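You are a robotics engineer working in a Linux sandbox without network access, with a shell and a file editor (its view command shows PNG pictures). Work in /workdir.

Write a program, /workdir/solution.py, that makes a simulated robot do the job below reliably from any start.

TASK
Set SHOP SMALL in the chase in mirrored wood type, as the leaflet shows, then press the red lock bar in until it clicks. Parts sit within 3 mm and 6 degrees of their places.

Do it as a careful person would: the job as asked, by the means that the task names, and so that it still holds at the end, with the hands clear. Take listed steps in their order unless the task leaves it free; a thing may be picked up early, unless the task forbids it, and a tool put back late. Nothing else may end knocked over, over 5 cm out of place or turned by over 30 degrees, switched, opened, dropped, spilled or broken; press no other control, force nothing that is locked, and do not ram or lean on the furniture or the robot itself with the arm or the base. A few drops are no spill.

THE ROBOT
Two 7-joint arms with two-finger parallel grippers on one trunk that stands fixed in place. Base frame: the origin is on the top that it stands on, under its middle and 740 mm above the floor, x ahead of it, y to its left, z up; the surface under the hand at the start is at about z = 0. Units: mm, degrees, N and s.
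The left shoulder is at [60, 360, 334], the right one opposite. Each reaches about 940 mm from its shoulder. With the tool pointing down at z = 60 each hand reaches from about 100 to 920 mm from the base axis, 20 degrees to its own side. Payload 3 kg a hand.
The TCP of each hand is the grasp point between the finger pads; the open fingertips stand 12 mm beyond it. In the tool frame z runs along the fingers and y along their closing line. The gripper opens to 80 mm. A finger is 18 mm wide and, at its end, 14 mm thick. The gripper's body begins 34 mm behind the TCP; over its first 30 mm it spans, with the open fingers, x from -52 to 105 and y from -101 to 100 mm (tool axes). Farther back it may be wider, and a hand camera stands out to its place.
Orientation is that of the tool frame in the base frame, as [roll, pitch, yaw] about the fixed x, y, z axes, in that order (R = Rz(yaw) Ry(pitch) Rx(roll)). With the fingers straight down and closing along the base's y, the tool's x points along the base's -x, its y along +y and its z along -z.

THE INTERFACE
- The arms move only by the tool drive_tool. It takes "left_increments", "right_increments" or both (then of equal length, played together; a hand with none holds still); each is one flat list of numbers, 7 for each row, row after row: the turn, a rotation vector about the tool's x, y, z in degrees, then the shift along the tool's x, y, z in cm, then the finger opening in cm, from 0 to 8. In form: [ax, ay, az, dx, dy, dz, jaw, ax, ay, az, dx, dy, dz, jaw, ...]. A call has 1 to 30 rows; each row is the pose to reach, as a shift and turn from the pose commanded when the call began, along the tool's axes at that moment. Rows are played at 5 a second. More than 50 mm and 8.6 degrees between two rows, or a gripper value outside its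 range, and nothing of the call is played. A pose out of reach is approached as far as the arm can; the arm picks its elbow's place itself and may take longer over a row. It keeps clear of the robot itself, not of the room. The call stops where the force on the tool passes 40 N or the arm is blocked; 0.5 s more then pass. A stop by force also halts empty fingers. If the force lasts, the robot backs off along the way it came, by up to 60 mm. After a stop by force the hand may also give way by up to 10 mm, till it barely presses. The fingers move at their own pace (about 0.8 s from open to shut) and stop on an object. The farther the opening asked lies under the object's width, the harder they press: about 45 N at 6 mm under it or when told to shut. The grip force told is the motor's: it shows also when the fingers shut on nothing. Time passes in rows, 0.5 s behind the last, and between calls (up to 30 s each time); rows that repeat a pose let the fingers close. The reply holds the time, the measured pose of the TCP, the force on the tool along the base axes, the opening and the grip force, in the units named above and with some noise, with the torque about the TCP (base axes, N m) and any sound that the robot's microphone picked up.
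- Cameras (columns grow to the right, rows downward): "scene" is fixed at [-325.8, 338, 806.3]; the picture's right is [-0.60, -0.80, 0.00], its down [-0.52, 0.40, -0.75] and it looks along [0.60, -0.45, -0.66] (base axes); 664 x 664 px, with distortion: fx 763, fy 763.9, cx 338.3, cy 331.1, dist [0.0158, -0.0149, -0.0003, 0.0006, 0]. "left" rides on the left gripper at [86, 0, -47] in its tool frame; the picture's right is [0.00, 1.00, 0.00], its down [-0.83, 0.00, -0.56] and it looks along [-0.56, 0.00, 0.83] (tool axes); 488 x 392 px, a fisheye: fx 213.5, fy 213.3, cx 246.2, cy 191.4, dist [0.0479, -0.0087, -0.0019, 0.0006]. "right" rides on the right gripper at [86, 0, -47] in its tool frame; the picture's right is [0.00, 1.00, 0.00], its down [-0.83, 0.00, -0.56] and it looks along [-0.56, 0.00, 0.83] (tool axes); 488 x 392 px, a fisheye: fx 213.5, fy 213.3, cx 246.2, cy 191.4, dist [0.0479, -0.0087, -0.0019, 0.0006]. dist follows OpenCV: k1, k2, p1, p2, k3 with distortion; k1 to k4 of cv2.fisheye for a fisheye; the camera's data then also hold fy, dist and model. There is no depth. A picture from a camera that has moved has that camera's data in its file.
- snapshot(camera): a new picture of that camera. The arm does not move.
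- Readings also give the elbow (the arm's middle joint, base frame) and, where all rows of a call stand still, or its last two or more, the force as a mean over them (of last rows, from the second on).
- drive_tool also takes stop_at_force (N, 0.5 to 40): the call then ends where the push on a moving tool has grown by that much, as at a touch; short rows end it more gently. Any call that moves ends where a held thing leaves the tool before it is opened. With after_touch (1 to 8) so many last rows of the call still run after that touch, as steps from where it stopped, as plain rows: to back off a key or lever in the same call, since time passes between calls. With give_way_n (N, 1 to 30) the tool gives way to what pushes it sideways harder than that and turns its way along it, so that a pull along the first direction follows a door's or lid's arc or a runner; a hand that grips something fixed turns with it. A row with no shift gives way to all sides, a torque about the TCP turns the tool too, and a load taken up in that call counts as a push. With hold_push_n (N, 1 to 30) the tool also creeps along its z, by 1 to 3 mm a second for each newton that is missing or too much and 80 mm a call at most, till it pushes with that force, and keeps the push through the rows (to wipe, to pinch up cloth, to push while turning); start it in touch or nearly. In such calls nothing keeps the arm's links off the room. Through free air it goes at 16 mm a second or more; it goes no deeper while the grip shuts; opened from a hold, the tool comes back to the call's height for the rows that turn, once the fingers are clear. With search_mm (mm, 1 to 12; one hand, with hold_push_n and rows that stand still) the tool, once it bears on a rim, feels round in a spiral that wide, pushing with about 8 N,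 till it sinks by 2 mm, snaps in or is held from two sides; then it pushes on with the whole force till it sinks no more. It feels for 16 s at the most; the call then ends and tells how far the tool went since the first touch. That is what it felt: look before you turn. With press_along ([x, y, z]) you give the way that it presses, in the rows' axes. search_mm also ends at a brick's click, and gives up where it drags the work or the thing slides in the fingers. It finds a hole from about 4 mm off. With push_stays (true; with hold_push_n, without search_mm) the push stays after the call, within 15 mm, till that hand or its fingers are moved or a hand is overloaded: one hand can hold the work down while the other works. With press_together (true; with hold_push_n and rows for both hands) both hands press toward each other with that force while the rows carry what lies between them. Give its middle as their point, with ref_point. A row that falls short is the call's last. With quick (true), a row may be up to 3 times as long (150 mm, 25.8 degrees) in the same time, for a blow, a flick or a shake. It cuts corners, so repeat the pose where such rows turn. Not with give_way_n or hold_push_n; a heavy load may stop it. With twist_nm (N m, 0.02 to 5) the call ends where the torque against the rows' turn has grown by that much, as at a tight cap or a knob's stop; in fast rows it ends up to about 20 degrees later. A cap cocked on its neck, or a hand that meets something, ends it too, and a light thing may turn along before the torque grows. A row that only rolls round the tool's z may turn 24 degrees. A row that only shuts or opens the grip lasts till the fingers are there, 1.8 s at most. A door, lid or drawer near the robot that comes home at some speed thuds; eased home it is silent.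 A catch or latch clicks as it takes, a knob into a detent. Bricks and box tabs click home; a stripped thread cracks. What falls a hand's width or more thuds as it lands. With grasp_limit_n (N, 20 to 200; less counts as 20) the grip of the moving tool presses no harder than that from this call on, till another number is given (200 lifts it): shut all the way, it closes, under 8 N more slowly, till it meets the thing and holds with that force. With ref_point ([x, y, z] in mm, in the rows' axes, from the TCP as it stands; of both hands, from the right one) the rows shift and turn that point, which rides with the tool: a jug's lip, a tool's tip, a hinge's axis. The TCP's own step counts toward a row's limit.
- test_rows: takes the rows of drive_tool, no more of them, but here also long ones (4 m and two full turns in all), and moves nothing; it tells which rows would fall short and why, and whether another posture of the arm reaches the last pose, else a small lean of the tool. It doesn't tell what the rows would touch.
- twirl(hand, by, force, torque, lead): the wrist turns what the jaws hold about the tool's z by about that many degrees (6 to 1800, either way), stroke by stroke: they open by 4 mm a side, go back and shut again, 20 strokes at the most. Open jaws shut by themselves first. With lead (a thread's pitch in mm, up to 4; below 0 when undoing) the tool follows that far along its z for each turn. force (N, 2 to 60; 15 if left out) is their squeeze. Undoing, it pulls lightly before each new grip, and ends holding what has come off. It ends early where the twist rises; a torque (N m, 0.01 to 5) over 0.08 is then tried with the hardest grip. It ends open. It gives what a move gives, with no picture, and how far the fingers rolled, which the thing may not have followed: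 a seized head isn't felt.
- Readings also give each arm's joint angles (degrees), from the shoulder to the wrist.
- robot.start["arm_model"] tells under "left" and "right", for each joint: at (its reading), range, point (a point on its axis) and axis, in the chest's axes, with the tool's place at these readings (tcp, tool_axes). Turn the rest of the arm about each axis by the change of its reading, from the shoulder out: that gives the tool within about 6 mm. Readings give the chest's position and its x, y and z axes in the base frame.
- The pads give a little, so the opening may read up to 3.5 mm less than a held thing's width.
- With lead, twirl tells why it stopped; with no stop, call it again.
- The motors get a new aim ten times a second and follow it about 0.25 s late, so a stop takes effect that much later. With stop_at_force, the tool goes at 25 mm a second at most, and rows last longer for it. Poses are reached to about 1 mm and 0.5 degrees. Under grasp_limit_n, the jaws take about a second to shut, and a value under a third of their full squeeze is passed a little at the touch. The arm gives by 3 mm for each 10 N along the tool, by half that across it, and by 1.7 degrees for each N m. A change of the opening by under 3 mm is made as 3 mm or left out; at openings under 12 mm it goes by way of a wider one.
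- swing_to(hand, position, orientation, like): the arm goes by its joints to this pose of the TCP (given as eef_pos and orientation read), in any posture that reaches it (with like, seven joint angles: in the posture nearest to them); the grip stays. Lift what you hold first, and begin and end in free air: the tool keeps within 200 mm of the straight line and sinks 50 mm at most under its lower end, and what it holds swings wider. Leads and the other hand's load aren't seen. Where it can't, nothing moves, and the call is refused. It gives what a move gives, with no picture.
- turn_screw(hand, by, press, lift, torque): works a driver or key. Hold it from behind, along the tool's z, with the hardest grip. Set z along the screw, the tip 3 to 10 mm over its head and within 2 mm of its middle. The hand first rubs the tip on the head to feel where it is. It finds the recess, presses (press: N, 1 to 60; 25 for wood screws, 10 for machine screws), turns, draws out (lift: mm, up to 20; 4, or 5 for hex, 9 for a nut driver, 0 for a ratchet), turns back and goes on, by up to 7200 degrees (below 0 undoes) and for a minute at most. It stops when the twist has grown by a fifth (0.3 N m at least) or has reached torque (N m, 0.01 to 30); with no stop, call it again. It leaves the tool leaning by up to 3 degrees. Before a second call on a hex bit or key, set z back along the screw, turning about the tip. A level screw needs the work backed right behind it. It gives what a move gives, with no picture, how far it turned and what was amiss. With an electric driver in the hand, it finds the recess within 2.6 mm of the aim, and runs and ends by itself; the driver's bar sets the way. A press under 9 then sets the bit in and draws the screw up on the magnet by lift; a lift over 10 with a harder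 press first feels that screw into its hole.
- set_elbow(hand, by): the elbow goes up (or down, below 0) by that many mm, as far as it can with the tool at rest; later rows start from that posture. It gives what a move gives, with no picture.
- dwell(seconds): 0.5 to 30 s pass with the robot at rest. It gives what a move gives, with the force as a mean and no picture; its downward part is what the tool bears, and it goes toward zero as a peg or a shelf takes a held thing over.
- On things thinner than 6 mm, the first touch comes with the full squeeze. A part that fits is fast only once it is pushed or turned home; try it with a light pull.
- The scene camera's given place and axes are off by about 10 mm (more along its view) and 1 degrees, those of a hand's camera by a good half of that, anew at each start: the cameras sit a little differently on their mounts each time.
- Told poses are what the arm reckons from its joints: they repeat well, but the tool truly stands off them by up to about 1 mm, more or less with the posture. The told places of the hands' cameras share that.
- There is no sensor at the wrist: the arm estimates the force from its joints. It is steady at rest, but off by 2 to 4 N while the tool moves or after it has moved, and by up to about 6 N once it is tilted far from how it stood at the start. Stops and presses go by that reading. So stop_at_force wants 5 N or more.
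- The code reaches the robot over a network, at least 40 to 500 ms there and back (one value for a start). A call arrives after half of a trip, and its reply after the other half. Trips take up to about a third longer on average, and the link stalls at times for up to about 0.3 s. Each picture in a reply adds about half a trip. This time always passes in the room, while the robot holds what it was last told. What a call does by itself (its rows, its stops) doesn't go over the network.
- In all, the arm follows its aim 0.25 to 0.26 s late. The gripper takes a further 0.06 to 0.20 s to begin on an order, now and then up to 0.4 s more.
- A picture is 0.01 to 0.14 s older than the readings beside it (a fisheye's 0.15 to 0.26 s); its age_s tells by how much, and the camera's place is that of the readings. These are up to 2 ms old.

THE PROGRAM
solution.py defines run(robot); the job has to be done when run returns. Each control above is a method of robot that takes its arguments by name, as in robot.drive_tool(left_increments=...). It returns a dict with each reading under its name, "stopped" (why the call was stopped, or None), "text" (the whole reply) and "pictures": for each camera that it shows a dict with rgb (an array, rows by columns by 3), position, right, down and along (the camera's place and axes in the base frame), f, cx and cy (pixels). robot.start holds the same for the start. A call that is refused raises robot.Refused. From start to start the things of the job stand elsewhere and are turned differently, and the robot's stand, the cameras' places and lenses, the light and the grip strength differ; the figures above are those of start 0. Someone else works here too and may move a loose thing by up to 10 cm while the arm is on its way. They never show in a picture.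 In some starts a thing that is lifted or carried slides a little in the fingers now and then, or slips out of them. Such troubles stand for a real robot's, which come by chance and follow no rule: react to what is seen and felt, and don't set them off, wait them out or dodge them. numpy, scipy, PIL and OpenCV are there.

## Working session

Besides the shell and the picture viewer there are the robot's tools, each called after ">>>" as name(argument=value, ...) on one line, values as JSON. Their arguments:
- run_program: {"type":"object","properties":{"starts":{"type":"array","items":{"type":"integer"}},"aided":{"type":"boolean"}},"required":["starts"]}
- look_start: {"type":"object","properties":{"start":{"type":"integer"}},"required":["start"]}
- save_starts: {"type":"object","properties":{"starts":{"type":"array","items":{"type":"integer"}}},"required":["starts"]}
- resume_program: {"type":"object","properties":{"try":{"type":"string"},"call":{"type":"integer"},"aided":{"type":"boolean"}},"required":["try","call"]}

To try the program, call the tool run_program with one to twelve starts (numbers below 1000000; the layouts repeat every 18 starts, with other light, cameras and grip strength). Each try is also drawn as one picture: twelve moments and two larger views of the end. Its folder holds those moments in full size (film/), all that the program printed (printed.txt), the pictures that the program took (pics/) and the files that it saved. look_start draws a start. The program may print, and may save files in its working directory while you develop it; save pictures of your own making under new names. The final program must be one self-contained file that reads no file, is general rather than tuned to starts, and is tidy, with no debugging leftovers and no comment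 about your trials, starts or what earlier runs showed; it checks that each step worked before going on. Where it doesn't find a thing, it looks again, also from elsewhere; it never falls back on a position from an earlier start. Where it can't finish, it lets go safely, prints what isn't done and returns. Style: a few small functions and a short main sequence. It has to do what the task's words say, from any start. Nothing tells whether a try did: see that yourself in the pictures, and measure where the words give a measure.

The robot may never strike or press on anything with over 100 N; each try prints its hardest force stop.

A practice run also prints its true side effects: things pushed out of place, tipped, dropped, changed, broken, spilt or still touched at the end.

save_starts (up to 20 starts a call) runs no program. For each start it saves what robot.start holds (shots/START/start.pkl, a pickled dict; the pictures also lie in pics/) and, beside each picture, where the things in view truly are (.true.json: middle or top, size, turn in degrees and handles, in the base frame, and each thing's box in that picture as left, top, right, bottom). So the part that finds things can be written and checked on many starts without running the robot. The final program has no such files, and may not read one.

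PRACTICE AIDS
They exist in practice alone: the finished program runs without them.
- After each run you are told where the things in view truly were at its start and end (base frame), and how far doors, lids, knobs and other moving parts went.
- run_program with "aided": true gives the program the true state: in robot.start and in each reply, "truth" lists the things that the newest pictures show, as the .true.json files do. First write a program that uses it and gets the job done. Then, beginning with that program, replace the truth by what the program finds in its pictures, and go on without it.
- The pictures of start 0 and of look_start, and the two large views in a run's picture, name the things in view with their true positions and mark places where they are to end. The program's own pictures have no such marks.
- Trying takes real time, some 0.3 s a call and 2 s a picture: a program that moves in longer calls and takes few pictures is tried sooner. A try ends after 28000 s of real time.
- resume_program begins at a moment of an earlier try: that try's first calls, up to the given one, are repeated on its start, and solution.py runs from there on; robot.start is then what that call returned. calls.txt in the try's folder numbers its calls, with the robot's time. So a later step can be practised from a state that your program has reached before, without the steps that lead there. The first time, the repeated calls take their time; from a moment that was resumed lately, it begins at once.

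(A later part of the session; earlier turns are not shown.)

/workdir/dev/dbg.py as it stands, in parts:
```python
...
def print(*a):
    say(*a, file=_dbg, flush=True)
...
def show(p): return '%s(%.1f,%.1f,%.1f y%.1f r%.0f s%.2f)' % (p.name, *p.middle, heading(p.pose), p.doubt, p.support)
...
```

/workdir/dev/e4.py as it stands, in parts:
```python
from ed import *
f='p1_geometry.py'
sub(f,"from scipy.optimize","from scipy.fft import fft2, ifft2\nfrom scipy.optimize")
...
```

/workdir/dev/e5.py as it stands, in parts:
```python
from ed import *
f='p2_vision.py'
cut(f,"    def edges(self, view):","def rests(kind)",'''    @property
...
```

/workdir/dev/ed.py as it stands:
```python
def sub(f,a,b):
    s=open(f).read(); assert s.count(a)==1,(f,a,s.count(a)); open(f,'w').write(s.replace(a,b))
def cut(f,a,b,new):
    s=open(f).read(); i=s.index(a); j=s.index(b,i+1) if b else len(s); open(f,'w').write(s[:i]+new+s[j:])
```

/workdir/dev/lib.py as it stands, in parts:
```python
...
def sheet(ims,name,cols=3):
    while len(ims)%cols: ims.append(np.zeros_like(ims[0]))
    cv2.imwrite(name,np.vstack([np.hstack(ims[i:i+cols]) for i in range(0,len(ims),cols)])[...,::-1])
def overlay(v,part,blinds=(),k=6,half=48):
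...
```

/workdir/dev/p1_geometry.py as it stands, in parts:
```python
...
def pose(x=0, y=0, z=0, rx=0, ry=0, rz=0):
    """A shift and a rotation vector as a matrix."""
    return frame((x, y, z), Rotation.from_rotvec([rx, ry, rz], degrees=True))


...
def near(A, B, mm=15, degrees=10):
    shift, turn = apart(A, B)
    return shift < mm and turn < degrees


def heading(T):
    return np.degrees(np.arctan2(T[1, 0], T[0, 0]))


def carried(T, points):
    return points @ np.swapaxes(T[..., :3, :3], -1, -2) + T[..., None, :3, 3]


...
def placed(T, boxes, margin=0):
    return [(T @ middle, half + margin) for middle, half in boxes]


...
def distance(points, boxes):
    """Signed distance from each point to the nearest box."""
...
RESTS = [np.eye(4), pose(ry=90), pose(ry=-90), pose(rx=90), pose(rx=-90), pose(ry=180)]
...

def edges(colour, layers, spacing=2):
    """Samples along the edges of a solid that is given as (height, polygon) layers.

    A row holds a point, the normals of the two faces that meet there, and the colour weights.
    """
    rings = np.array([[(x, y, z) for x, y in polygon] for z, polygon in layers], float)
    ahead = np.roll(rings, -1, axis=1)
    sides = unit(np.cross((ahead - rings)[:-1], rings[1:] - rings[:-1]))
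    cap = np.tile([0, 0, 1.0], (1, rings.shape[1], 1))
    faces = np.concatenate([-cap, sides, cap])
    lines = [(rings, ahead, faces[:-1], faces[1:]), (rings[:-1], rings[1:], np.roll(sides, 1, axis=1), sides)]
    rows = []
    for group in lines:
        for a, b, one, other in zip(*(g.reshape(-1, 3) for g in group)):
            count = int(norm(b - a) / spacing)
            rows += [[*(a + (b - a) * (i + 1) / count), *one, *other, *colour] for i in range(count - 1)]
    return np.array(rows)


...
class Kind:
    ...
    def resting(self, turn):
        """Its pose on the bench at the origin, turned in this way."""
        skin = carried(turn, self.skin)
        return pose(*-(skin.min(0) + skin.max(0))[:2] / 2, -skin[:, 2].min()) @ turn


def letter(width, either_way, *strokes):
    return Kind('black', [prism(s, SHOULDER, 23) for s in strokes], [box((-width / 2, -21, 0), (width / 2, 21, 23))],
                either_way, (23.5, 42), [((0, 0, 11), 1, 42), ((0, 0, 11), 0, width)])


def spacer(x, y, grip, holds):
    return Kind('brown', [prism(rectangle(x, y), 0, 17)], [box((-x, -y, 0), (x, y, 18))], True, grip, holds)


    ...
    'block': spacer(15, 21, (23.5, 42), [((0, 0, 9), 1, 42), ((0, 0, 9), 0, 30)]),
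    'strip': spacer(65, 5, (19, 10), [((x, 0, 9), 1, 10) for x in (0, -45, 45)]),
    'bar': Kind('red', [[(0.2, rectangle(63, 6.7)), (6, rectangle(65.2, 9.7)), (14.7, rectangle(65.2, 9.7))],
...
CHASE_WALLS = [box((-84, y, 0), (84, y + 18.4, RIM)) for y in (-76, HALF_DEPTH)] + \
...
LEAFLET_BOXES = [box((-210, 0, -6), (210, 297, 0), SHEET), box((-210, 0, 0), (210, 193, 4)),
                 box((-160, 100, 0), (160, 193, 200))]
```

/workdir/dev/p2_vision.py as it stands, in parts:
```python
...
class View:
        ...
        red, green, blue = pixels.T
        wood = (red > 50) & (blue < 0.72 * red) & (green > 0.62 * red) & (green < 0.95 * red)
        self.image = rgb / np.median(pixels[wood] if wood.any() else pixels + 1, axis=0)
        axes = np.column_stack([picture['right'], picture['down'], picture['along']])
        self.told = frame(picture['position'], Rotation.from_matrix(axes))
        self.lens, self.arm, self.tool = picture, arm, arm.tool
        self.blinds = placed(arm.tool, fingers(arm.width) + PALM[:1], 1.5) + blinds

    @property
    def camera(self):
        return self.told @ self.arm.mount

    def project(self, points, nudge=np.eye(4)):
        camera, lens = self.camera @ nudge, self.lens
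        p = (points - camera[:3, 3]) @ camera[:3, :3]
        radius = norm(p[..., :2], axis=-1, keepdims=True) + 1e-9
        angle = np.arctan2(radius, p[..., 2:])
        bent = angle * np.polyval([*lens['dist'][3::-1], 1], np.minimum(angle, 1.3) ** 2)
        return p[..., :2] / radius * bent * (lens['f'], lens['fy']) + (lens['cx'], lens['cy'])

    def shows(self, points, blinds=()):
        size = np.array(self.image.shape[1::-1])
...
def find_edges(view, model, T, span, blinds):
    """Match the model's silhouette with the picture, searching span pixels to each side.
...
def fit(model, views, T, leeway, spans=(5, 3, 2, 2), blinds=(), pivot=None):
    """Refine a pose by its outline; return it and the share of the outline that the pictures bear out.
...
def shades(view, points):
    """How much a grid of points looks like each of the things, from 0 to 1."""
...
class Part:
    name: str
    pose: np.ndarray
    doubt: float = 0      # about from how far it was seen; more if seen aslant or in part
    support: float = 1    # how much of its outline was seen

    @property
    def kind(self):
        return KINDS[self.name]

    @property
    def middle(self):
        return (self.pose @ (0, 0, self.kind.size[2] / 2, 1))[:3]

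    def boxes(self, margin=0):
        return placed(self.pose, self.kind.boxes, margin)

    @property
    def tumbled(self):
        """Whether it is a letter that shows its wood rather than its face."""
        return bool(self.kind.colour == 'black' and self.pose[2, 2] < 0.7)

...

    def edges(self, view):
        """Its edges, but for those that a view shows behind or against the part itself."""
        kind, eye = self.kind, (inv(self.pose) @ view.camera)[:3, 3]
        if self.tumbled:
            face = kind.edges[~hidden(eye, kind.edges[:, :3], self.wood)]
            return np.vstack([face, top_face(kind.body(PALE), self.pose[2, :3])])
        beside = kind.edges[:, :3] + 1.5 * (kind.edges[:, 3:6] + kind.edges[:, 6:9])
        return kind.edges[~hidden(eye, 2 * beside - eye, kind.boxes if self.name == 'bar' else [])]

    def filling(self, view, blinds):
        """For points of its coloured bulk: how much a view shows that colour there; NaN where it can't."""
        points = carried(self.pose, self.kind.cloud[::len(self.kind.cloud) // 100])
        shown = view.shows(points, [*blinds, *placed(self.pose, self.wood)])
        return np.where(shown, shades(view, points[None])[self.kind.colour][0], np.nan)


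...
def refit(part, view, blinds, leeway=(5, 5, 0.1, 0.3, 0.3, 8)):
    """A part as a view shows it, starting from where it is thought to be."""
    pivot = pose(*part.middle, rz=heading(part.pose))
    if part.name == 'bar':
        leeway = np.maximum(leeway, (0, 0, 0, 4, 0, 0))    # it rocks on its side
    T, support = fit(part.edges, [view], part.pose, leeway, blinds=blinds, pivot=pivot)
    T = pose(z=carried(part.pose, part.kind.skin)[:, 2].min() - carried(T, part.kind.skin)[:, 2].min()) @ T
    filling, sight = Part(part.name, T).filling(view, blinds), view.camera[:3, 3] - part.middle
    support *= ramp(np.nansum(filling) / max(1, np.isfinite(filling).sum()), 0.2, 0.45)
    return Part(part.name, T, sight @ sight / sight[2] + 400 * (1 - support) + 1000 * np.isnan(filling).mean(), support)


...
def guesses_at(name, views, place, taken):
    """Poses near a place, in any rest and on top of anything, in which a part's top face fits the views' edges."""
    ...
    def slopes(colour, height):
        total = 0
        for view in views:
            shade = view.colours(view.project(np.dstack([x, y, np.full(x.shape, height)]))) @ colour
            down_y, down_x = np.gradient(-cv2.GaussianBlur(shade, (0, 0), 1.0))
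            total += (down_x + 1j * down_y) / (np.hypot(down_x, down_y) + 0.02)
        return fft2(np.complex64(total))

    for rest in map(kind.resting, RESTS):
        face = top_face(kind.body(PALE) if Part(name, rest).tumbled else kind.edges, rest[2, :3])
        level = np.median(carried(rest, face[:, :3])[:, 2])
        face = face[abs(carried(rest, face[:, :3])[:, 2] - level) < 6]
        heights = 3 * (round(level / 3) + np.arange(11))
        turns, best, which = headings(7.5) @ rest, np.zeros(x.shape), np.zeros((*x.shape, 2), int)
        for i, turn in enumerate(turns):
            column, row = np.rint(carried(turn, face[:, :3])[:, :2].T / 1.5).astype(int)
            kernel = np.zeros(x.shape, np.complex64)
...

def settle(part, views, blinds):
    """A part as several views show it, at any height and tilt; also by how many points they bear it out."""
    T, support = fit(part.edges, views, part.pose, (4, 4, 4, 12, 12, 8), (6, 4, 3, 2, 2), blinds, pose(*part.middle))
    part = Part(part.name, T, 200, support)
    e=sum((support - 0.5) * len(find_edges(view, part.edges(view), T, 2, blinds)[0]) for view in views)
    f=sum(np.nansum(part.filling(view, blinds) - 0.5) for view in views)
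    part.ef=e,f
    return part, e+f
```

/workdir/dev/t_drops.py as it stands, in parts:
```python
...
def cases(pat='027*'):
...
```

```bash
cd /workdir/runs; ls | tail -30 | tr '\n' ' '; cat 024_start13/dbg.txt | cut -c1-170
```

```text
020_start2 020_start7 020_start8 020_start9 021_start1 021_start2 021_start4 021_start5 022_start4 023_start4 024_start10 024_start11 024_start12 024_start13 024_start14 024_start15 024_start16 024_start2 024_start6 024_start7 024_start8 024_start9 025_start10 026_start0 027_start1 027_start13 027_start17 027_start7 027_start8 027_start9 11 O(447.1,-70.1,11.5 y105.7 r277 s1.00); P(278.9,60.7,11.5 y-117.1 r347 s0.96); S(353.2,88.4,11.5 y123.2 r451 s0.93); H(341.7,207.0,11.5 y172.4 r362 s0.96); S(507.5,323.
#45 take S(354.1,88.3,11.5 y123.9 r208 s0.95) left -1.8 lean 0 0 0 SET
held S [ 0.8  0.3 -0.2  0.1  0.6 -0.2] 0.84
    [-6 -2  3] -> [-5.5 -2.1  3. ] [-0.2, 0.6, 0.9]
    [ 3 -2  3] -> [ 0.1 -1.9  2.5] [-1.7, 5.4, 2.4]
    [ 0.1 -2.  -2. ] -> [-0.2 -1.7  0.5] [-2.8, 3.4, 1.7]
set S [-0.  -1.5 -0.   0.1] 0.78
#71 take H(340.5,208.0,11.5 y172.3 r197 s0.98) right -1.7 lean 0 0 0 SET
held H [-0.8 -0.2  0.8 -0.1 -0.1  0.1] 0.92
    [-6 -2  3] -> [-6.  -2.3  3.1] [0.9, -1.4, 0.3]
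    [ 3 -2  3] -> [-0.9 -2.1  3. ] [0.2, 0.5, 0.2]
    [-0.9 -2.  -2. ] -> [-0.8 -1.9 -0. ] [-2.1, -2.9, 5.8]
set H [-0.6 -0.1  0.   0. ] 0.97
#92 take O(446.7,-69.2,11.6 y105.6 r217 s0.97) right -0.4 lean 7 0 0 LAY [330.6 109.8   0. ]
held O [ 0.5 -0.   0.1 -0.  -0.1 -0. ] 0.50
#105 take O(331.3,110.7,11.5 y134.6 r216 s0.93) right -1.8 lean 0 0 0 SET
held O [-0.1  0.   0.1 -0.  -0.2  0.1] 0.90
    [-6 -2  3] -> [-6.4 -2.3  3.1] [0.9, -0.7, 1.3]
    [ 3 -2  3] -> [-0.7 -1.9  2.9] [1.0, 0.1, 0.0]
    [-0.7 -2.  -2. ] -> [-1.  -1.6  0.1] [-1.2, -1.4, 5.4]
set O [-1.1 -0.2 -0.   1. ] 0.88
#125 take P(278.9,59.7,11.5 y-117.0 r232 s0.88) right -1.8 lean 0 0 0 SET
held P [ 0.9 -0.2  0.1 -0.1 -1.8  0.8] 0.81
    [-6 -2  3] -> [-6.  -1.8  3. ] [1.3, -0.3, 0.6]
    [ 3 -2  3] -> [-0.5 -2.   2.6] [0.0, 1.3, 0.6]
    [-0.5 -2.  -2. ] -> [-0.5 -1.6  0.8] [-0.8, -0.8, 1.2]
set P [-0.8 -0.3  0.   1.1] 0.77
#159 take block(281.8,-286.2,9.0 y116.2 r302 s0.71) left -1.5 lean 0 0 0 SET
held block [ 1.   0.4 -0.3 -0.  -1.5 -0. ] 0.74
    [-6 -2 13] -> [-5.9 -2.3 13.1] [-1.1, 0.4, 1.8]
    [ 3 -2 13] -> [ 0.2 -2.5 12.7] [-0.4, 2.3, 0.8]
    [ 0.2 -2.  -2. ] -> [ 0.2 -0.6  2.6] [-0.8, 2.7, 1.6]
set block [0.6 0.  0.  0.3] 0.91
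#180 take strip(407.6,-354.9,9.1 y165.7 r239 s0.87) left -0.6 lean 0 0 0 SET
held strip [-0.2  0.6  0.8  0.   0.2 -0. ] 0.74
    [0 0 2] -> [0.1 0.4 2.3] [-0.8, -0.5, 0.7]
    [ 0  0 -2] -> [ 0.   0.7 -0.2] [-0.6, -0.3, 1.9]
set strip [ 0.4 -0.   0.1  0.5] 0.83
  pushed [ 1.2 -0.1 -0.3  0.1  0.1 -0.1] [-4.6, -0.3, 0.5]
set strip [0.1 1.3 0.  0.1] 0.81
#212 take S(507.8,323.9,11.5 y101.0 r199 s0.96) left -1.8 lean 0 0 0 SET
held S [ 0.4  0.4  0.2 -0.   0.5  0.2] 0.80
    [-6  0  3] -> [-5.  -0.4  2.6] [-1.8, 0.7, 2.5]
    [3 0 3] -> [-0.1 -0.3  2.2] [-0.5, 1.0, 0.5]
    [-0.1  0.  -2. ] -> [-0.3 -0.1  0.2] [-0.9, 1.9, 1.4]
set S [ 0.1 -0.1 -0.   0.4] 0.80
#233 take M(160.7,-174.2,11.5 y6.4 r241 s0.86) left -1.1 lean 0 0 0 SET
held M [ 0.3  0.7 -0.2  0.   0.5 -0.1] 0.64
    [-6  0  3] -> [-6.   0.2  2.6] [-1.7, 0.8, 1.5]
    [3 0 3] -> [-0.2 -0.1  2.7] [-0.3, 0.9, 0.9]
    [-0.2  0.  -2. ] -> [-0.   0.5  0.5] [-1.0, 1.4, 5.6]
set M [0.6 0.1 0.  0.2] 0.69
#252 take A(135.8,-29.9,11.5 y-111.2 r358 s0.67) left 0.4 lean 15 0 0 LAY [330.5  79.8   0. ]
held A [3.4 0.8 2.6 0.  1.7 0.2] 0.50
#266 take A(330.8,80.6,11.5 y-135.1 r294 s0.73) left -1.7 lean 0 0 0 SET
held A [-1.5  1.1  0.2 -0.  -0.3  0.7] 0.70
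    [-6  0  3] -> [-5.5 -0.2  3. ] [-0.1, 0.6, 1.6]
    [3 0 3] -> [ 1.7 -0.4  2.6] [-0.9, 4.3, 1.3]
    [ 1.7  0.  -2. ] -> [ 1.9  0.2 -0.4] [-2.2, 4.6, 5.4]
set A [ 0.4 -0.4 -0.   0. ] 0.66
#292 take L(269.2,152.6,11.5 y50.7 r194 s0.98) right -1.5 lean 0 0 0 SET
held L [-0.9 -0.   0.3 -0.   0.6  0.1] 0.85
    [-6  0  3] -> [-6.   0.4  3.5] [0.0, -1.1, 1.1]
    [3 0 3] -> [-0.1 -0.   3.2] [-0.2, -0.2, 1.3]
    [-0.1  0.  -2. ] -> [ 0.1 -0.3  0.5] [-0.6, 0.2, 0.3]
set L [-0.6 -0.3  0.   0.3] 0.87
#315 take L(465.9,151.1,11.5 y-14.5 r187 s1.00) left -1.1 lean 0 0 0 SET
held L [-1.4  0.4  0.9 -0.  -0.9  0.2] 0.79
    [-6  0 13] -> [-6.2 -0.1 13.3] [0.5, 1.9, 2.3]
    [ 3  0 13] -> [ 2.   0.8 12.3] [0.3, 3.4, 1.3]
    [ 2.  0. -2.] -> [ 1.7  0.6 -0.2] [0.2, 3.0, 1.6]
set L [ 0.3  0.5 -0.   0.1] 0.94
  pushed [ 1.2 -0.1 -0.1  0.  -0.2  0. ] [-5.1, 2.0, 1.3]
  pushed [ 1.5  0.5  0.3 -0.1 -0.1  0.2] [-4.7, -0.1, 1.9]
  pushed [ 1.5 -0.   0.3  0.3  0.2  0.1] [-5.7, 0.8, 1.5]
set S [ 0.5  0.4 -0.   0.4] 0.77
set M [-0.1  0.4  0.   0.2] 0.93
set A [-0.6  0.2  0.   0.1] 0.79
set L [-0.9  0.3  0.   0.1] 0.96
set L [-1.   0.1  0.   0.5] 0.96
#353 take bar(228.9,-347.6,10.1 y5.3 r127 s1.00) left 4.7 lean 22 0 0 LAY [341.6 241.9  10. ]
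held bar [ 0.5  0.3 -0.3  0.1 -0.   0.1] 1.00
#374 take bar(328.9,227.3,10.5 y-40.8 r353 s0.89) right 2.7 lean 21 0 0 LAY [212.4 111.8   1.7]
held bar [-1.5  0.4  2.4 -0.1 -1.8 -0.2] 1.00
#392 take bar(212.1,111.8,18.8 y-45.2 r206 s0.95) right -1.1 lean 4 0 0 SET
held bar [-0.3 -0.2  1.2  0.  -0.5 -0.1] 0.79
    [ 0  0 -2] -> [-0.5  0.1  0.8] [-1.4, 0.4, 1.3]
set bar [-2.1 -0.1  0.3  1.1] 0.66
   #411 t=777 drive_tool stopped in row 9 (right hand): the force on the tool changed by as much as was asked; the  snap
pressed 15 0.9447005602273393 [False, True]
set S [0.7 0.2 0.  0.2] 0.81
set H [0.4 0.2 0.  0.3] 0.98
set O [0.2 0.4 0.  0.1] 0.92
set P [0.  0.  0.  0.3] 0.91
set block [-0.5 -1.   0.   0.5] 0.88
set strip [-0.   0.8 -0.   0.2] 0.81
set S [ 0.2 -0.1  0.   0.1] 0.85
set M [-0.  -0.1  0.   0.1] 0.98
set A [-0.4 -0.2 -0.   0.1] 0.82
set L [-0.7  0.3  0.   0.1] 1.00
set L [-0.7  0.2  0.   0.3] 0.96
set bar [ 0.  -0.7 -0.   0.3] 0.98
```

```bash
cd /workdir/dev; cat > e6.py <<'E'
from ed import *
f='p1_geometry.py'
sub(f,"'strip': spacer(65, 5, (19, 10), [((x, 0, 9), 1, 10) for x in (0, -45, 45)]),",
      "'strip': spacer(65, 5, (19, 10), [((x, 0, 9), 1, 10) for x in (0, -50, 50)] +\n                    [((x, 0, 9), 2, 18) for x in (0, -50, 50)]),")
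sub(f,"def edges(colour, layers",'''def rest_of(T):
    """The number of the rest that is nearest to a pose."""
    return int(np.argmax([rest[2, :3] @ T[2, :3] for rest in RESTS]))


def edges(colour, layers''')
sub(f,'''        return pose(*-(skin.min(0) + skin.max(0))[:2] / 2, -skin[:, 2].min()) @ turn
''','''        return pose(*-(skin.min(0) + skin.max(0))[:2] / 2, -skin[:, 2].min()) @ turn

    def rolls_left(self, rest):
        """How many quarter turns about a closing line bring it upright from the rest of this number."""
        across = np.cross(RESTS[rest][2, :3], (0, 0, 1))
        return 0 if rest == 0 else 1 if any(abs(across[axis]) > 0.5 for _, axis, _ in self.holds) else 2
''')
f='p2_vision.py'
sub(f,'''    def boxes(self, margin=0):
        return placed(self.pose, self.kind.boxes, margin)

    @property
    def tumbled''','''    @property
    def foot(self):
        return carried(self.pose, self.kind.skin)[:, 2].min()

    @property
    def tumbled''')
sub(f,"return bool(self.kind.colour == 'black' and self.pose[2, 2] < 0.7)","return self.kind.colour == 'black' and rest_of(self.pose) > 0")
sub(f,'''    def edges(self, view):
        """Its edges''','''    def boxes(self, margin=0):
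        return placed(self.pose, self.kind.boxes, margin)

    def edges(self, view):
        """Its edges''')
sub(f,"T = pose(z=carried(part.pose, part.kind.skin)[:, 2].min() - carried(T, part.kind.skin)[:, 2].min()) @ T","T = pose(z=part.foot - Part(part.name, T).foot) @ T")
sub(f,"doubt: float = 0      # about from how far it was seen; more if seen aslant or in part","doubt: float = 0      # about from how far it was seen, more if aslant or in part; 0 if seen from all sides")
sub(f,"for rest in map(kind.resting, RESTS):","for rest in map(kind.resting, RESTS[:5 if kind.colour == 'brown' else 6]):")
cut(f,"def settle(",None,'''def settle(part, views, blinds):
    """A part as several views show it, at any height and tilt, and by how many points all but one bear it out."""
    T, support = fit(part.edges, views, part.pose, (4, 4, 4, 12, 12, 8), (6, 4, 3, 2, 2), blinds, pose(*part.middle))
    part = Part(part.name, T, 0, support)
    points = [(support - 0.5) * len(find_edges(view, part.edges(view), T, 2, blinds)[0])
              + np.nansum(part.filling(view, blinds) - 0.5) for view in views]
    return part, sum(points) - max(points)


def find_lost(name, views, place, known, blinds):
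    """A part that lies near a place in any way, beside the known parts; None if the views bear out none."""
    taken = [b for part in known for b in part.boxes()]
    fits = [settle(guess, views, blinds + taken) for guess in guesses_at(name, views, place, taken)]
    part, points = best_fit((part, points - 0.1 * norm(part.middle[:2] - place[:2])) for part, points in fits
                            if part.support > 0.6 and part.foot > -5 and distance(part.middle[None], taken) > 3)
    if points < 25:
        return None
    rest = RESTS[rest_of(part.pose)]
    flat = pose(*part.middle[:2], rz=heading(part.pose @ inv(rest))) @ part.kind.resting(rest)
    return replace(part, pose=flat) if near(flat, part.pose, 3, 4) else part
''')
E
python e6.py; cat > t_s.py <<'E'
exec(open('t_drops.py').read().split("if __name__")[0])
sel=list(map(int,sys.argv[1:])); res={}; last=None
def tilt(T): return np.degrees(np.arccos(np.clip(T[2,2],-1,1)))
_b=best_fit
def best_fit(f):
    global F
    F=sorted(f,key=lambda f:-f[1]); return _b(F)
for i,(run,b,D,W,known,t) in enumerate(cases()):
    if run!=last: extra=[]; last=run
    if sel and i not in sel: continue
    t0=time.time(); name=D['name']
    p=find_lost(name,W,D['spot'],known+extra,placed(b.leaflet,LEAFLET_BOXES,6)+placed(b.chase,CHASE_WALLS))
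    d=[norm(q.middle-t['centre']) for q,s in F]
    if p and d[0]<15: extra.append(p); res[i]=p.pose
    print(i,name,t['tilt'],p and '%.1f t%.0f'%(norm(p.middle-t['centre']),tilt(p.pose)),' '.join('[%.0f s%.2f d%.1f t%.0f]'%(s,p.support,e,tilt(p.pose)) for (p,s),e in list(zip(F,d))[:3]),'| other',next(('%.0f s%.2f'%(s,p.support) for (p,s),e in zip(F,d) if e>12),None),flush=True)
pickle.dump(res,open('/tmp/g%d.pkl'%(sel[0] if sel else 0),'wb'))
E
export OMP_NUM_THREADS=1 OPENBLAS_NUM_THREADS=1; (python t_s.py $(seq 0 17) > /tmp/o1 2>&1 & python t_s.py $(seq 18 29) > /tmp/o2 2>&1; wait); cat /tmp/o1 /tmp/o2
```

```text
0 O 0 0.8 t0 [184 s0.97 d1.5 t1] [184 s0.97 d1.5 t1] | other None
1 L 180 0.7 t180 [60 s0.77 d1.6 t177] [59 s0.78 d1.5 t178] [-30 s0.77 d1.5 t91] | other None
2 strip 90 1.0 t87 [116 s0.66 d1.0 t87] [115 s0.66 d1.0 t87] [112 s0.64 d0.5 t92] | other None
3 L 90 1.1 t90 [98 s0.74 d1.1 t90] [88 s0.88 d3.1 t177] [85 s0.87 d3.2 t178] | other 35 s0.87
4 A 154 1.6 t154 [118 s0.95 d1.6 t154] [116 s0.94 d1.6 t154] | other None
5 bar 90 0.5 t90 [299 s0.89 d0.8 t90] [298 s0.89 d0.8 t90] [170 s0.61 d12.6 t90] | other 170 s0.61
6 S 0 0.8 t0 [179 s0.98 d0.7 t0] [176 s0.98 d0.7 t0] [-14 s0.68 d186.6 t91] | other -14 s0.68
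7 strip 90 0.6 t92 [154 s0.77 d0.6 t92] [152 s0.77 d0.7 t88] [151 s0.77 d0.6 t92] | other None
8 M 90 0.9 t90 [109 s0.74 d1.6 t89] [106 s0.73 d1.3 t91] | other None
9 L 90 1.1 t87 [86 s0.87 d1.1 t87] [81 s0.87 d2.8 t167] [68 s0.80 d2.9 t167] | other -10 s0.92
10 L 169 1.0 t169 [90 s0.90 d1.0 t169] [90 s0.90 d1.0 t169] [48 s0.75 d2.6 t89] | other None
11 bar 85 0.9 t85 [271 s0.86 d0.9 t85] [266 s0.86 d0.9 t85] | other None
12 L 0 0.8 t0 [61 s0.96 d0.6 t0] [9 s0.67 d15.4 t3] | other 9 s0.67
13 L 90 2.6 t180 [107 s0.99 d2.6 t180] [99 s0.94 d2.5 t179] [97 s0.94 d0.3 t89] | other 93 s0.77
14 S 9 0.3 t10 [169 s0.98 d0.3 t10] [163 s0.98 d0.3 t10] | other None
15 bar 90 None  | other None
16 P 0 0.8 t0 [171 s0.96 d0.8 t1] | other None
17 A 90 1.0 t88 [118 s0.87 d1.0 t88] [87 s0.77 d1.1 t88] [35 s0.72 d3.5 t92] | other None
18 bar 0 None  | other None
19 L 0 3.0 t0 [93 s0.76 d3.0 t0] [-11 s0.62 d13.2 t5] | other -11 s0.62
20 M 169 1.1 t170 [84 s0.80 d1.1 t170] [84 s0.80 d1.1 t170] | other None
21 O 0 0.5 t0 [189 s0.98 d0.7 t1] [188 s0.98 d0.7 t1] | other None
22 S 21 0.5 t22 [175 s0.87 d0.5 t22] [168 s0.87 d0.5 t22] | other None
23 S 90 0.3 t90 [223 s0.91 d0.5 t90] [217 s0.91 d0.5 t90] [82 s0.91 d3.1 t90] | other -6 s0.63
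24 bar 109 13.3 t110 [182 s0.64 d13.3 t110] [173 s0.64 d13.3 t110] | other 182 s0.64
25 P 180 1.6 t179 [87 s0.88 d1.6 t179] [82 s0.87 d1.6 t179] | other None
26 bar 116 1.1 t115 [306 s0.92 d1.1 t115] [305 s0.92 d1.1 t115] | other None
27 A 0 1.4 t0 [93 s0.81 d1.4 t1] | other None
28 block 90 1.4 t90 [125 s0.90 d1.4 t90] [123 s0.90 d0.8 t90] [123 s0.90 d0.8 t90] | other None
29 S 180 1.4 t180 [99 s0.91 d1.9 t178] [99 s0.91 d1.9 t178] [6 s0.93 d152.1 t96] | other 6 s0.93
```

```bash
cd /workdir/dev; cat > t_a.py <<'E'
exec(open('t_drops.py').read().split("if __name__")[0])
_b=best_fit
def best_fit(f):
    global F
    F=sorted(f,key=lambda f:-f[1]); return _b(F)
ims=[]
for i,(run,b,D,W,known,t) in enumerate(cases()):
    if i!=13: continue
    p=find_lost(D['name'],W,D['spot'],known,placed(b.leaflet,LEAFLET_BOXES,6)+placed(b.chase,CHASE_WALLS))
    for q,s in F[:8]: print(show(q),s,q.pose[2,:3],[(np.isfinite(q.filling(v,[])).sum(),round(np.nansum(q.filling(v,[])))) for v in W])
    false=next(q for q,s in F if norm(q.middle-t['centre'])>20); side=next(q for q,s in F if abs(q.pose[2,2])<.3)
    for q in (false,side): ims+=[overlay(v,q,k=3,half=40) for v in W]
sheet(ims,'/tmp/a.png',4)
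E
python t_a.py
```

```text
L(164.2,-16.7,8.1 y90.2 r0 s0.99) 107.09080308060344 [ 0. -0. -1.] [(np.int64(0), 0), (np.int64(0), 0), (np.int64(0), 0), (np.int64(0), 0)]
L(164.2,-16.6,8.1 y-89.8 r0 s0.94) 98.98211384279041 [-0.  0. -1.] [(np.int64(2), 0), (np.int64(0), 0), (np.int64(0), 0), (np.int64(0), 0)]
L(164.2,-15.1,9.8 y109.6 r0 s0.94) 97.07433593222318 [-1.  0.  0.] [(np.int64(0), 0), (np.int64(5), 0), (np.int64(100), 49), (np.int64(5), 0)]
L(164.2,-14.9,9.7 y-75.8 r0 s0.88) 95.0960452233494 [ 1. -0.  0.] [(np.int64(2), 0), (np.int64(6), 0), (np.int64(100), 47), (np.int64(8), 0)]
L(374.7,-41.4,17.2 y-174.9 r0 s0.77) 92.8175414083213 [ 0.1 -0.1  1. ] [(np.int64(100), 97), (np.int64(0), 0), (np.int64(100), 90), (np.int64(100), 98)]
L(370.9,-39.0,11.6 y-0.6 r0 s0.83) 86.78378815651389 [ 0.1 -0.   1. ] [(np.int64(100), 91), (np.int64(0), 0), (np.int64(100), 88), (np.int64(100), 87)]
L(350.4,-31.3,30.2 y-1.3 r0 s0.81) 79.69841285317919 [-0.1 -0.   1. ] [(np.int64(100), 84), (np.int64(0), 0), (np.int64(100), 89), (np.int64(100), 83)]
L(164.2,-18.2,9.6 y-64.2 r0 s0.87) -24.44806821786483 [ 1.  0. -0.] [(np.int64(100), 2), (np.int64(100), 9), (np.int64(41), 0), (np.int64(100), 5)]
```

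View /tmp/a.png

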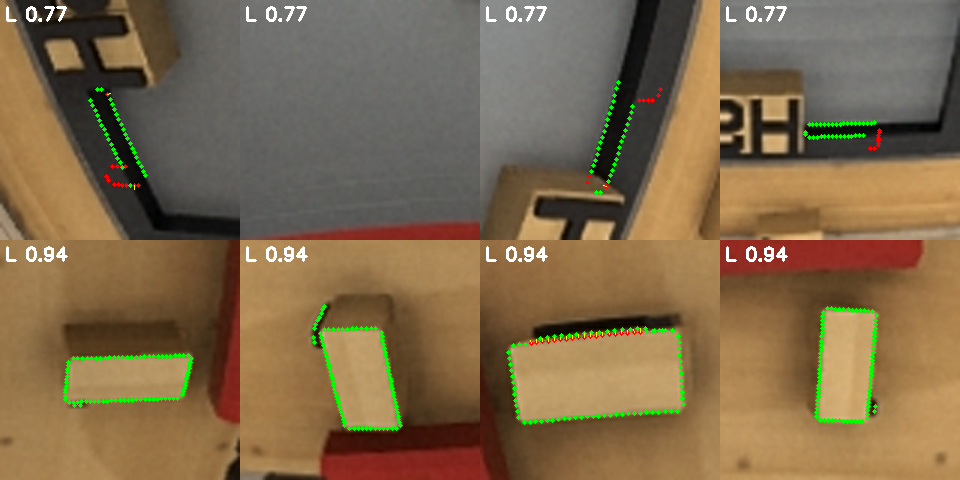

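```bash
cd /workdir/dev; cat > e6.py <<'E'
from ed import *
f='p2_vision.py'
cut(f,"def settle(","    rest = RESTS[rest_of(part.pose)]",'''def settle(part, views, blinds):
    """A part as several views show it, at any height and tilt, and by how many points they bear it out."""
    T, support = fit(part.edges, views, part.pose, (4, 4, 4, 12, 12, 8), (6, 4, 3, 2, 2), blinds, pose(*part.middle))
    part = Part(part.name, T, 0, support)
    edge = [(support - 0.5) * len(find_edges(view, part.edges(view), T, 2, blinds)[0]) for view in views]
    filling = np.nansum([part.filling(view, blinds) - (0.25 if part.tumbled else 0.6) for view in views])
    wood = np.mean([shades(view, carried(T, part.kind.skin * 0.6)[None])['bench'] for view in views])
    part.wood_=wood
    plausible = support > 0.6 and sum(edge) - max(edge) > 15 and (part.kind.colour != 'black' or wood > 0.25)
    return part, plausible * (sum(edge) + filling + 8 * min(0, part.foot + 1))


def find_lost(name, views, place, known, blinds):
    """A part that lies near a place in any way, beside the known parts; None if the views bear out none."""
    taken = [b for part in known for b in part.boxes()]
    fits = [settle(guess, views, blinds + taken) for guess in guesses_at(name, views, place, taken)]
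    part, points = best_fit((part, points - 0.1 * norm(part.middle[:2] - place[:2])) for part, points in fits
                            if distance(part.middle[None], taken) > 3)
    if points < 35:
        return None
''')
sub('t_s.py',"'[%.0f s%.2f d%.1f t%.0f]'%(s,","'[%.0f w%.2f s%.2f d%.1f t%.0f]'%(s,p.wood_,")
sub('t_s.py',"'%.0f s%.2f'%(s,p.support)","'%.0f s%.2f w%.2f'%(s,p.support,p.wood_)")
E
python e6.py; export OMP_NUM_THREADS=1 OPENBLAS_NUM_THREADS=1; (python t_s.py $(seq 0 17) > /tmp/o1 2>&1 & python t_s.py $(seq 18 29) > /tmp/o2 2>&1; wait); cat /tmp/o1 /tmp/o2
```

```text
0 O 0 0.8 t0 [218 w0.59 s0.97 d1.5 t1] [217 w0.59 s0.97 d1.5 t1] [-1 w0.97 s0.22 d62.0 t172] | other -1 s0.22 w0.97
1 L 180 0.7 t180 [80 w1.00 s0.77 d1.6 t177] [79 w1.00 s0.78 d1.5 t178] [48 w1.00 s0.77 d1.5 t91] | other -4 s0.28 w0.00
2 strip 90 1.0 t87 [123 w0.00 s0.66 d1.0 t87] [121 w0.00 s0.66 d1.0 t87] [116 w0.03 s0.64 d0.5 t92] | other -4 s0.07 w0.33
3 L 90 1.1 t90 [220 w1.00 s0.74 d1.1 t90] [175 w1.00 s0.72 d1.1 t88] [144 w0.92 s0.72 d3.0 t94] | other -1 s0.16 w0.11
4 A 154 1.6 t154 [137 w1.00 s0.95 d1.6 t154] [135 w1.00 s0.94 d1.6 t154] [-6 w0.90 s0.21 d15.9 t87] | other -6 s0.21 w0.90
5 bar 90 0.5 t90 [370 w0.00 s0.89 d0.8 t90] [369 w0.00 s0.89 d0.8 t90] [195 w0.02 s0.61 d12.6 t90] | other 195 s0.61 w0.02
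6 S 0 0.8 t0 [203 w0.62 s0.98 d0.7 t0] [202 w0.62 s0.98 d0.7 t0] [-4 w0.75 s0.42 d15.0 t4] | other -4 s0.42 w0.75
7 strip 90 0.6 t92 [174 w0.02 s0.77 d0.6 t92] [172 w0.02 s0.77 d0.7 t88] [171 w0.02 s0.77 d0.6 t92] | other -6 s0.15 w0.33
8 M 90 0.9 t90 [231 w0.95 s0.74 d1.6 t89] [225 w0.95 s0.73 d1.3 t91] [-2 w0.85 s0.32 d13.7 t88] | other -2 s0.32 w0.85
9 L 90 1.1 t87 [155 w0.97 s0.87 d1.1 t87] [152 w0.96 s0.73 d3.0 t93] [146 w0.96 s0.68 d2.9 t94] | other -6 s0.27 w0.68
10 L 169 1.0 t169 [128 w1.00 s0.90 d1.0 t169] [124 w1.00 s0.75 d2.6 t89] [121 w1.00 s0.90 d1.0 t169] | other -5 s0.23 w1.00
11 bar 85 0.9 t85 [336 w0.00 s0.86 d0.9 t85] [329 w0.00 s0.86 d0.9 t85] [-1 w0.01 s0.58 d17.1 t85] | other -1 s0.58 w0.01
12 L 0 0.8 t0 [65 w0.82 s0.96 d0.6 t0] [-8 w0.56 s0.23 d69.1 t95] [-8 w0.49 s0.30 d69.4 t94] | other -8 s0.23 w0.56
13 L 90 0.2 t90 [166 w0.97 s0.94 d0.3 t89] [160 w0.99 s0.88 d0.4 t89] [125 w0.99 s0.99 d2.6 t180] | other -8 s0.20 w0.57
14 S 9 0.3 t10 [197 w0.57 s0.98 d0.3 t10] [188 w0.57 s0.98 d0.3 t10] [-2 w0.67 s0.42 d13.7 t13] | other -2 s0.42 w0.67
15 bar 90 None [-0 w0.77 s0.03 d261.5 t88] [-0 w0.77 s0.03 d261.5 t88] [-1 w0.81 s0.06 d261.1 t89] | other -0 s0.03 w0.77
16 P 0 0.8 t0 [199 w0.61 s0.96 d0.8 t1] [-0 w0.00 s0.34 d59.2 t90] [-0 w0.00 s0.38 d60.6 t98] | other -0 s0.34 w0.00
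17 A 90 1.0 t88 [255 w0.96 s0.87 d1.0 t88] [200 w0.95 s0.77 d1.1 t88] [121 w0.89 s0.72 d3.5 t92] | other -2 s0.23 w0.65
18 bar 0 None [-4 w0.92 s0.00 d279.9 t90] [-4 w0.92 s0.00 d279.9 t90] [-4 w0.91 s0.00 d279.9 t90] | other -4 s0.00 w0.92
19 L 0 3.0 t0 [105 w0.62 s0.76 d3.0 t0] [-3 w0.12 s0.27 d49.9 t100] [-3 w0.12 s0.24 d50.0 t99] | other -3 s0.27 w0.12
20 M 169 1.1 t170 [118 w1.00 s0.80 d1.1 t170] [118 w1.00 s0.80 d1.1 t170] [-6 w1.00 s0.16 d3.9 t90] | other -9 s0.23 w0.26
21 O 0 0.5 t0 [221 w0.66 s0.98 d0.7 t1] [219 w0.66 s0.98 d0.7 t1] [-7 w0.88 s0.29 d27.8 t11] | other -7 s0.29 w0.88
22 S 21 0.5 t22 [198 w0.67 s0.87 d0.5 t22] [188 w0.67 s0.87 d0.5 t22] [-3 w0.51 s0.39 d16.5 t21] | other -3 s0.39 w0.51
23 S 90 0.3 t90 [417 w0.83 s0.91 d0.5 t90] [412 w0.83 s0.91 d0.5 t90] [128 w0.61 s0.91 d3.1 t90] | other -7 s0.30 w0.81
24 bar 109 13.3 t110 [207 w0.00 s0.64 d13.3 t110] [196 w0.00 s0.64 d13.3 t110] [-2 w0.23 s0.04 d84.2 t93] | other 207 s0.64 w0.00
25 P 180 1.6 t179 [123 w1.00 s0.87 d1.6 t179] [120 w1.00 s0.88 d1.6 t179] [-4 w0.00 s0.31 d44.7 t83] | other -4 s0.31 w0.00
26 bar 116 1.1 t115 [383 w0.00 s0.92 d1.1 t115] [381 w0.00 s0.92 d1.1 t115] [-3 w0.41 s0.06 d93.6 t90] | other -3 s0.06 w0.41
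27 A 0 1.4 t0 [121 w0.59 s0.81 d1.4 t1] [-7 w0.60 s0.40 d217.5 t175] [-7 w0.60 s0.40 d217.5 t175] | other -7 s0.40 w0.60
28 block 90 0.8 t90 [137 w0.01 s0.90 d0.8 t90] [137 w0.01 s0.90 d1.4 t90] [135 w0.01 s0.90 d0.8 t90] | other -3 s0.43 w0.00
29 S 180 1.4 t180 [134 w1.00 s0.91 d1.9 t178] [134 w1.00 s0.91 d1.9 t178] [-5 w0.05 s0.31 d131.8 t101] | other -5 s0.31 w0.05
```

```bash
cd /workdir/dev; grep -n "wood_" p2_vision.py; sed -n '/^GRID/,$p' p2_vision.py
```

```text
359:    part.wood_=wood
GRID = np.arange(-128, 128) * 1.5    # round the place where a lost part is looked for


def guesses_at(name, views, place, taken):
    """Poses near a place, in any rest and on top of anything, in which a part's top face fits the views' edges."""
    kind, (x, y) = KINDS[name], np.meshgrid(place[0] + GRID, place[1] + GRID)

    @cache
    def slopes(colour, height):
        total = 0
        for view in views:
            shade = view.colours(view.project(np.dstack([x, y, np.full(x.shape, height)]))) @ colour
            down_y, down_x = np.gradient(-cv2.GaussianBlur(shade, (0, 0), 1.0))
            total += (down_x + 1j * down_y) / (np.hypot(down_x, down_y) + 0.02)
        return fft2(np.complex64(total))

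    for rest in map(kind.resting, RESTS[:5 if kind.colour == 'brown' else 6]):
        face = top_face(kind.body(PALE) if Part(name, rest).tumbled else kind.edges, rest[2, :3])
        level = np.median(carried(rest, face[:, :3])[:, 2])
        face = face[abs(carried(rest, face[:, :3])[:, 2] - level) < 6]
        heights = 3 * (round(level / 3) + np.arange(11))
        turns, best, which = headings(7.5) @ rest, np.zeros(x.shape), np.zeros((*x.shape, 2), int)
        for i, turn in enumerate(turns):
            column, row = np.rint(carried(turn, face[:, :3])[:, :2].T / 1.5).astype(int)
            kernel = np.zeros(x.shape, np.complex64)
            kernel[row, column] = unit(face[:, 3:6] + face[:, 6:9]) @ turn[:3, :3].T @ (1, 1j, 0)
            kernel = fft2(kernel).conj()
            for height in heights:
                score = ifft2(slopes(tuple(face[0, 9:]), height) * kernel).real
                which[score > best], best = (i, height), np.maximum(best, score)
        found = 0
        while found < 3 and best.any():
            at = np.unravel_index(best.argmax(), best.shape)
            (i, height), best[np.hypot(x - x[at], y - y[at]) < 15] = which[at], 0
            guess = Part(name, pose(x[at], y[at], height - level) @ turns[i])
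            if distance(guess.middle[None], taken) > 3:
                found += 1
                yield guess
                yield Part(name, pose(*guess.middle, rz=180) @ pose(*-guess.middle) @ guess.pose)


def settle(part, views, blinds):
    """A part as several views show it, at any height and tilt, and by how many points they bear it out."""
    T, support = fit(part.edges, views, part.pose, (4, 4, 4, 12, 12, 8), (6, 4, 3, 2, 2), blinds, pose(*part.middle))
    part = Part(part.name, T, 0, support)
    edge = [(support - 0.5) * len(find_edges(view, part.edges(view), T, 2, blinds)[0]) for view in views]
    filling = np.nansum([part.filling(view, blinds) - (0.25 if part.tumbled else 0.6) for view in views])
    wood = np.mean([shades(view, carried(T, part.kind.skin * 0.6)[None])['bench'] for view in views])
    part.wood_=wood
    plausible = support > 0.6 and sum(edge) - max(edge) > 15 and (part.kind.colour != 'black' or wood > 0.25)
    return part, plausible * (sum(edge) + filling + 8 * min(0, part.foot + 1))


def find_lost(name, views, place, known, blinds):
    """A part that lies near a place in any way, beside the known parts; None if the views bear out none."""
    taken = [b for part in known for b in part.boxes()]
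    fits = [settle(guess, views, blinds + taken) for guess in guesses_at(name, views, place, taken)]
    part, points = best_fit((part, points - 0.1 * norm(part.middle[:2] - place[:2])) for part, points in fits
                            if distance(part.middle[None], taken) > 3)
    if points < 35:
        return None
    rest = RESTS[rest_of(part.pose)]
    flat = pose(*part.middle[:2], rz=heading(part.pose @ inv(rest))) @ part.kind.resting(rest)
    return replace(part, pose=flat) if near(flat, part.pose, 3, 4) else part
```

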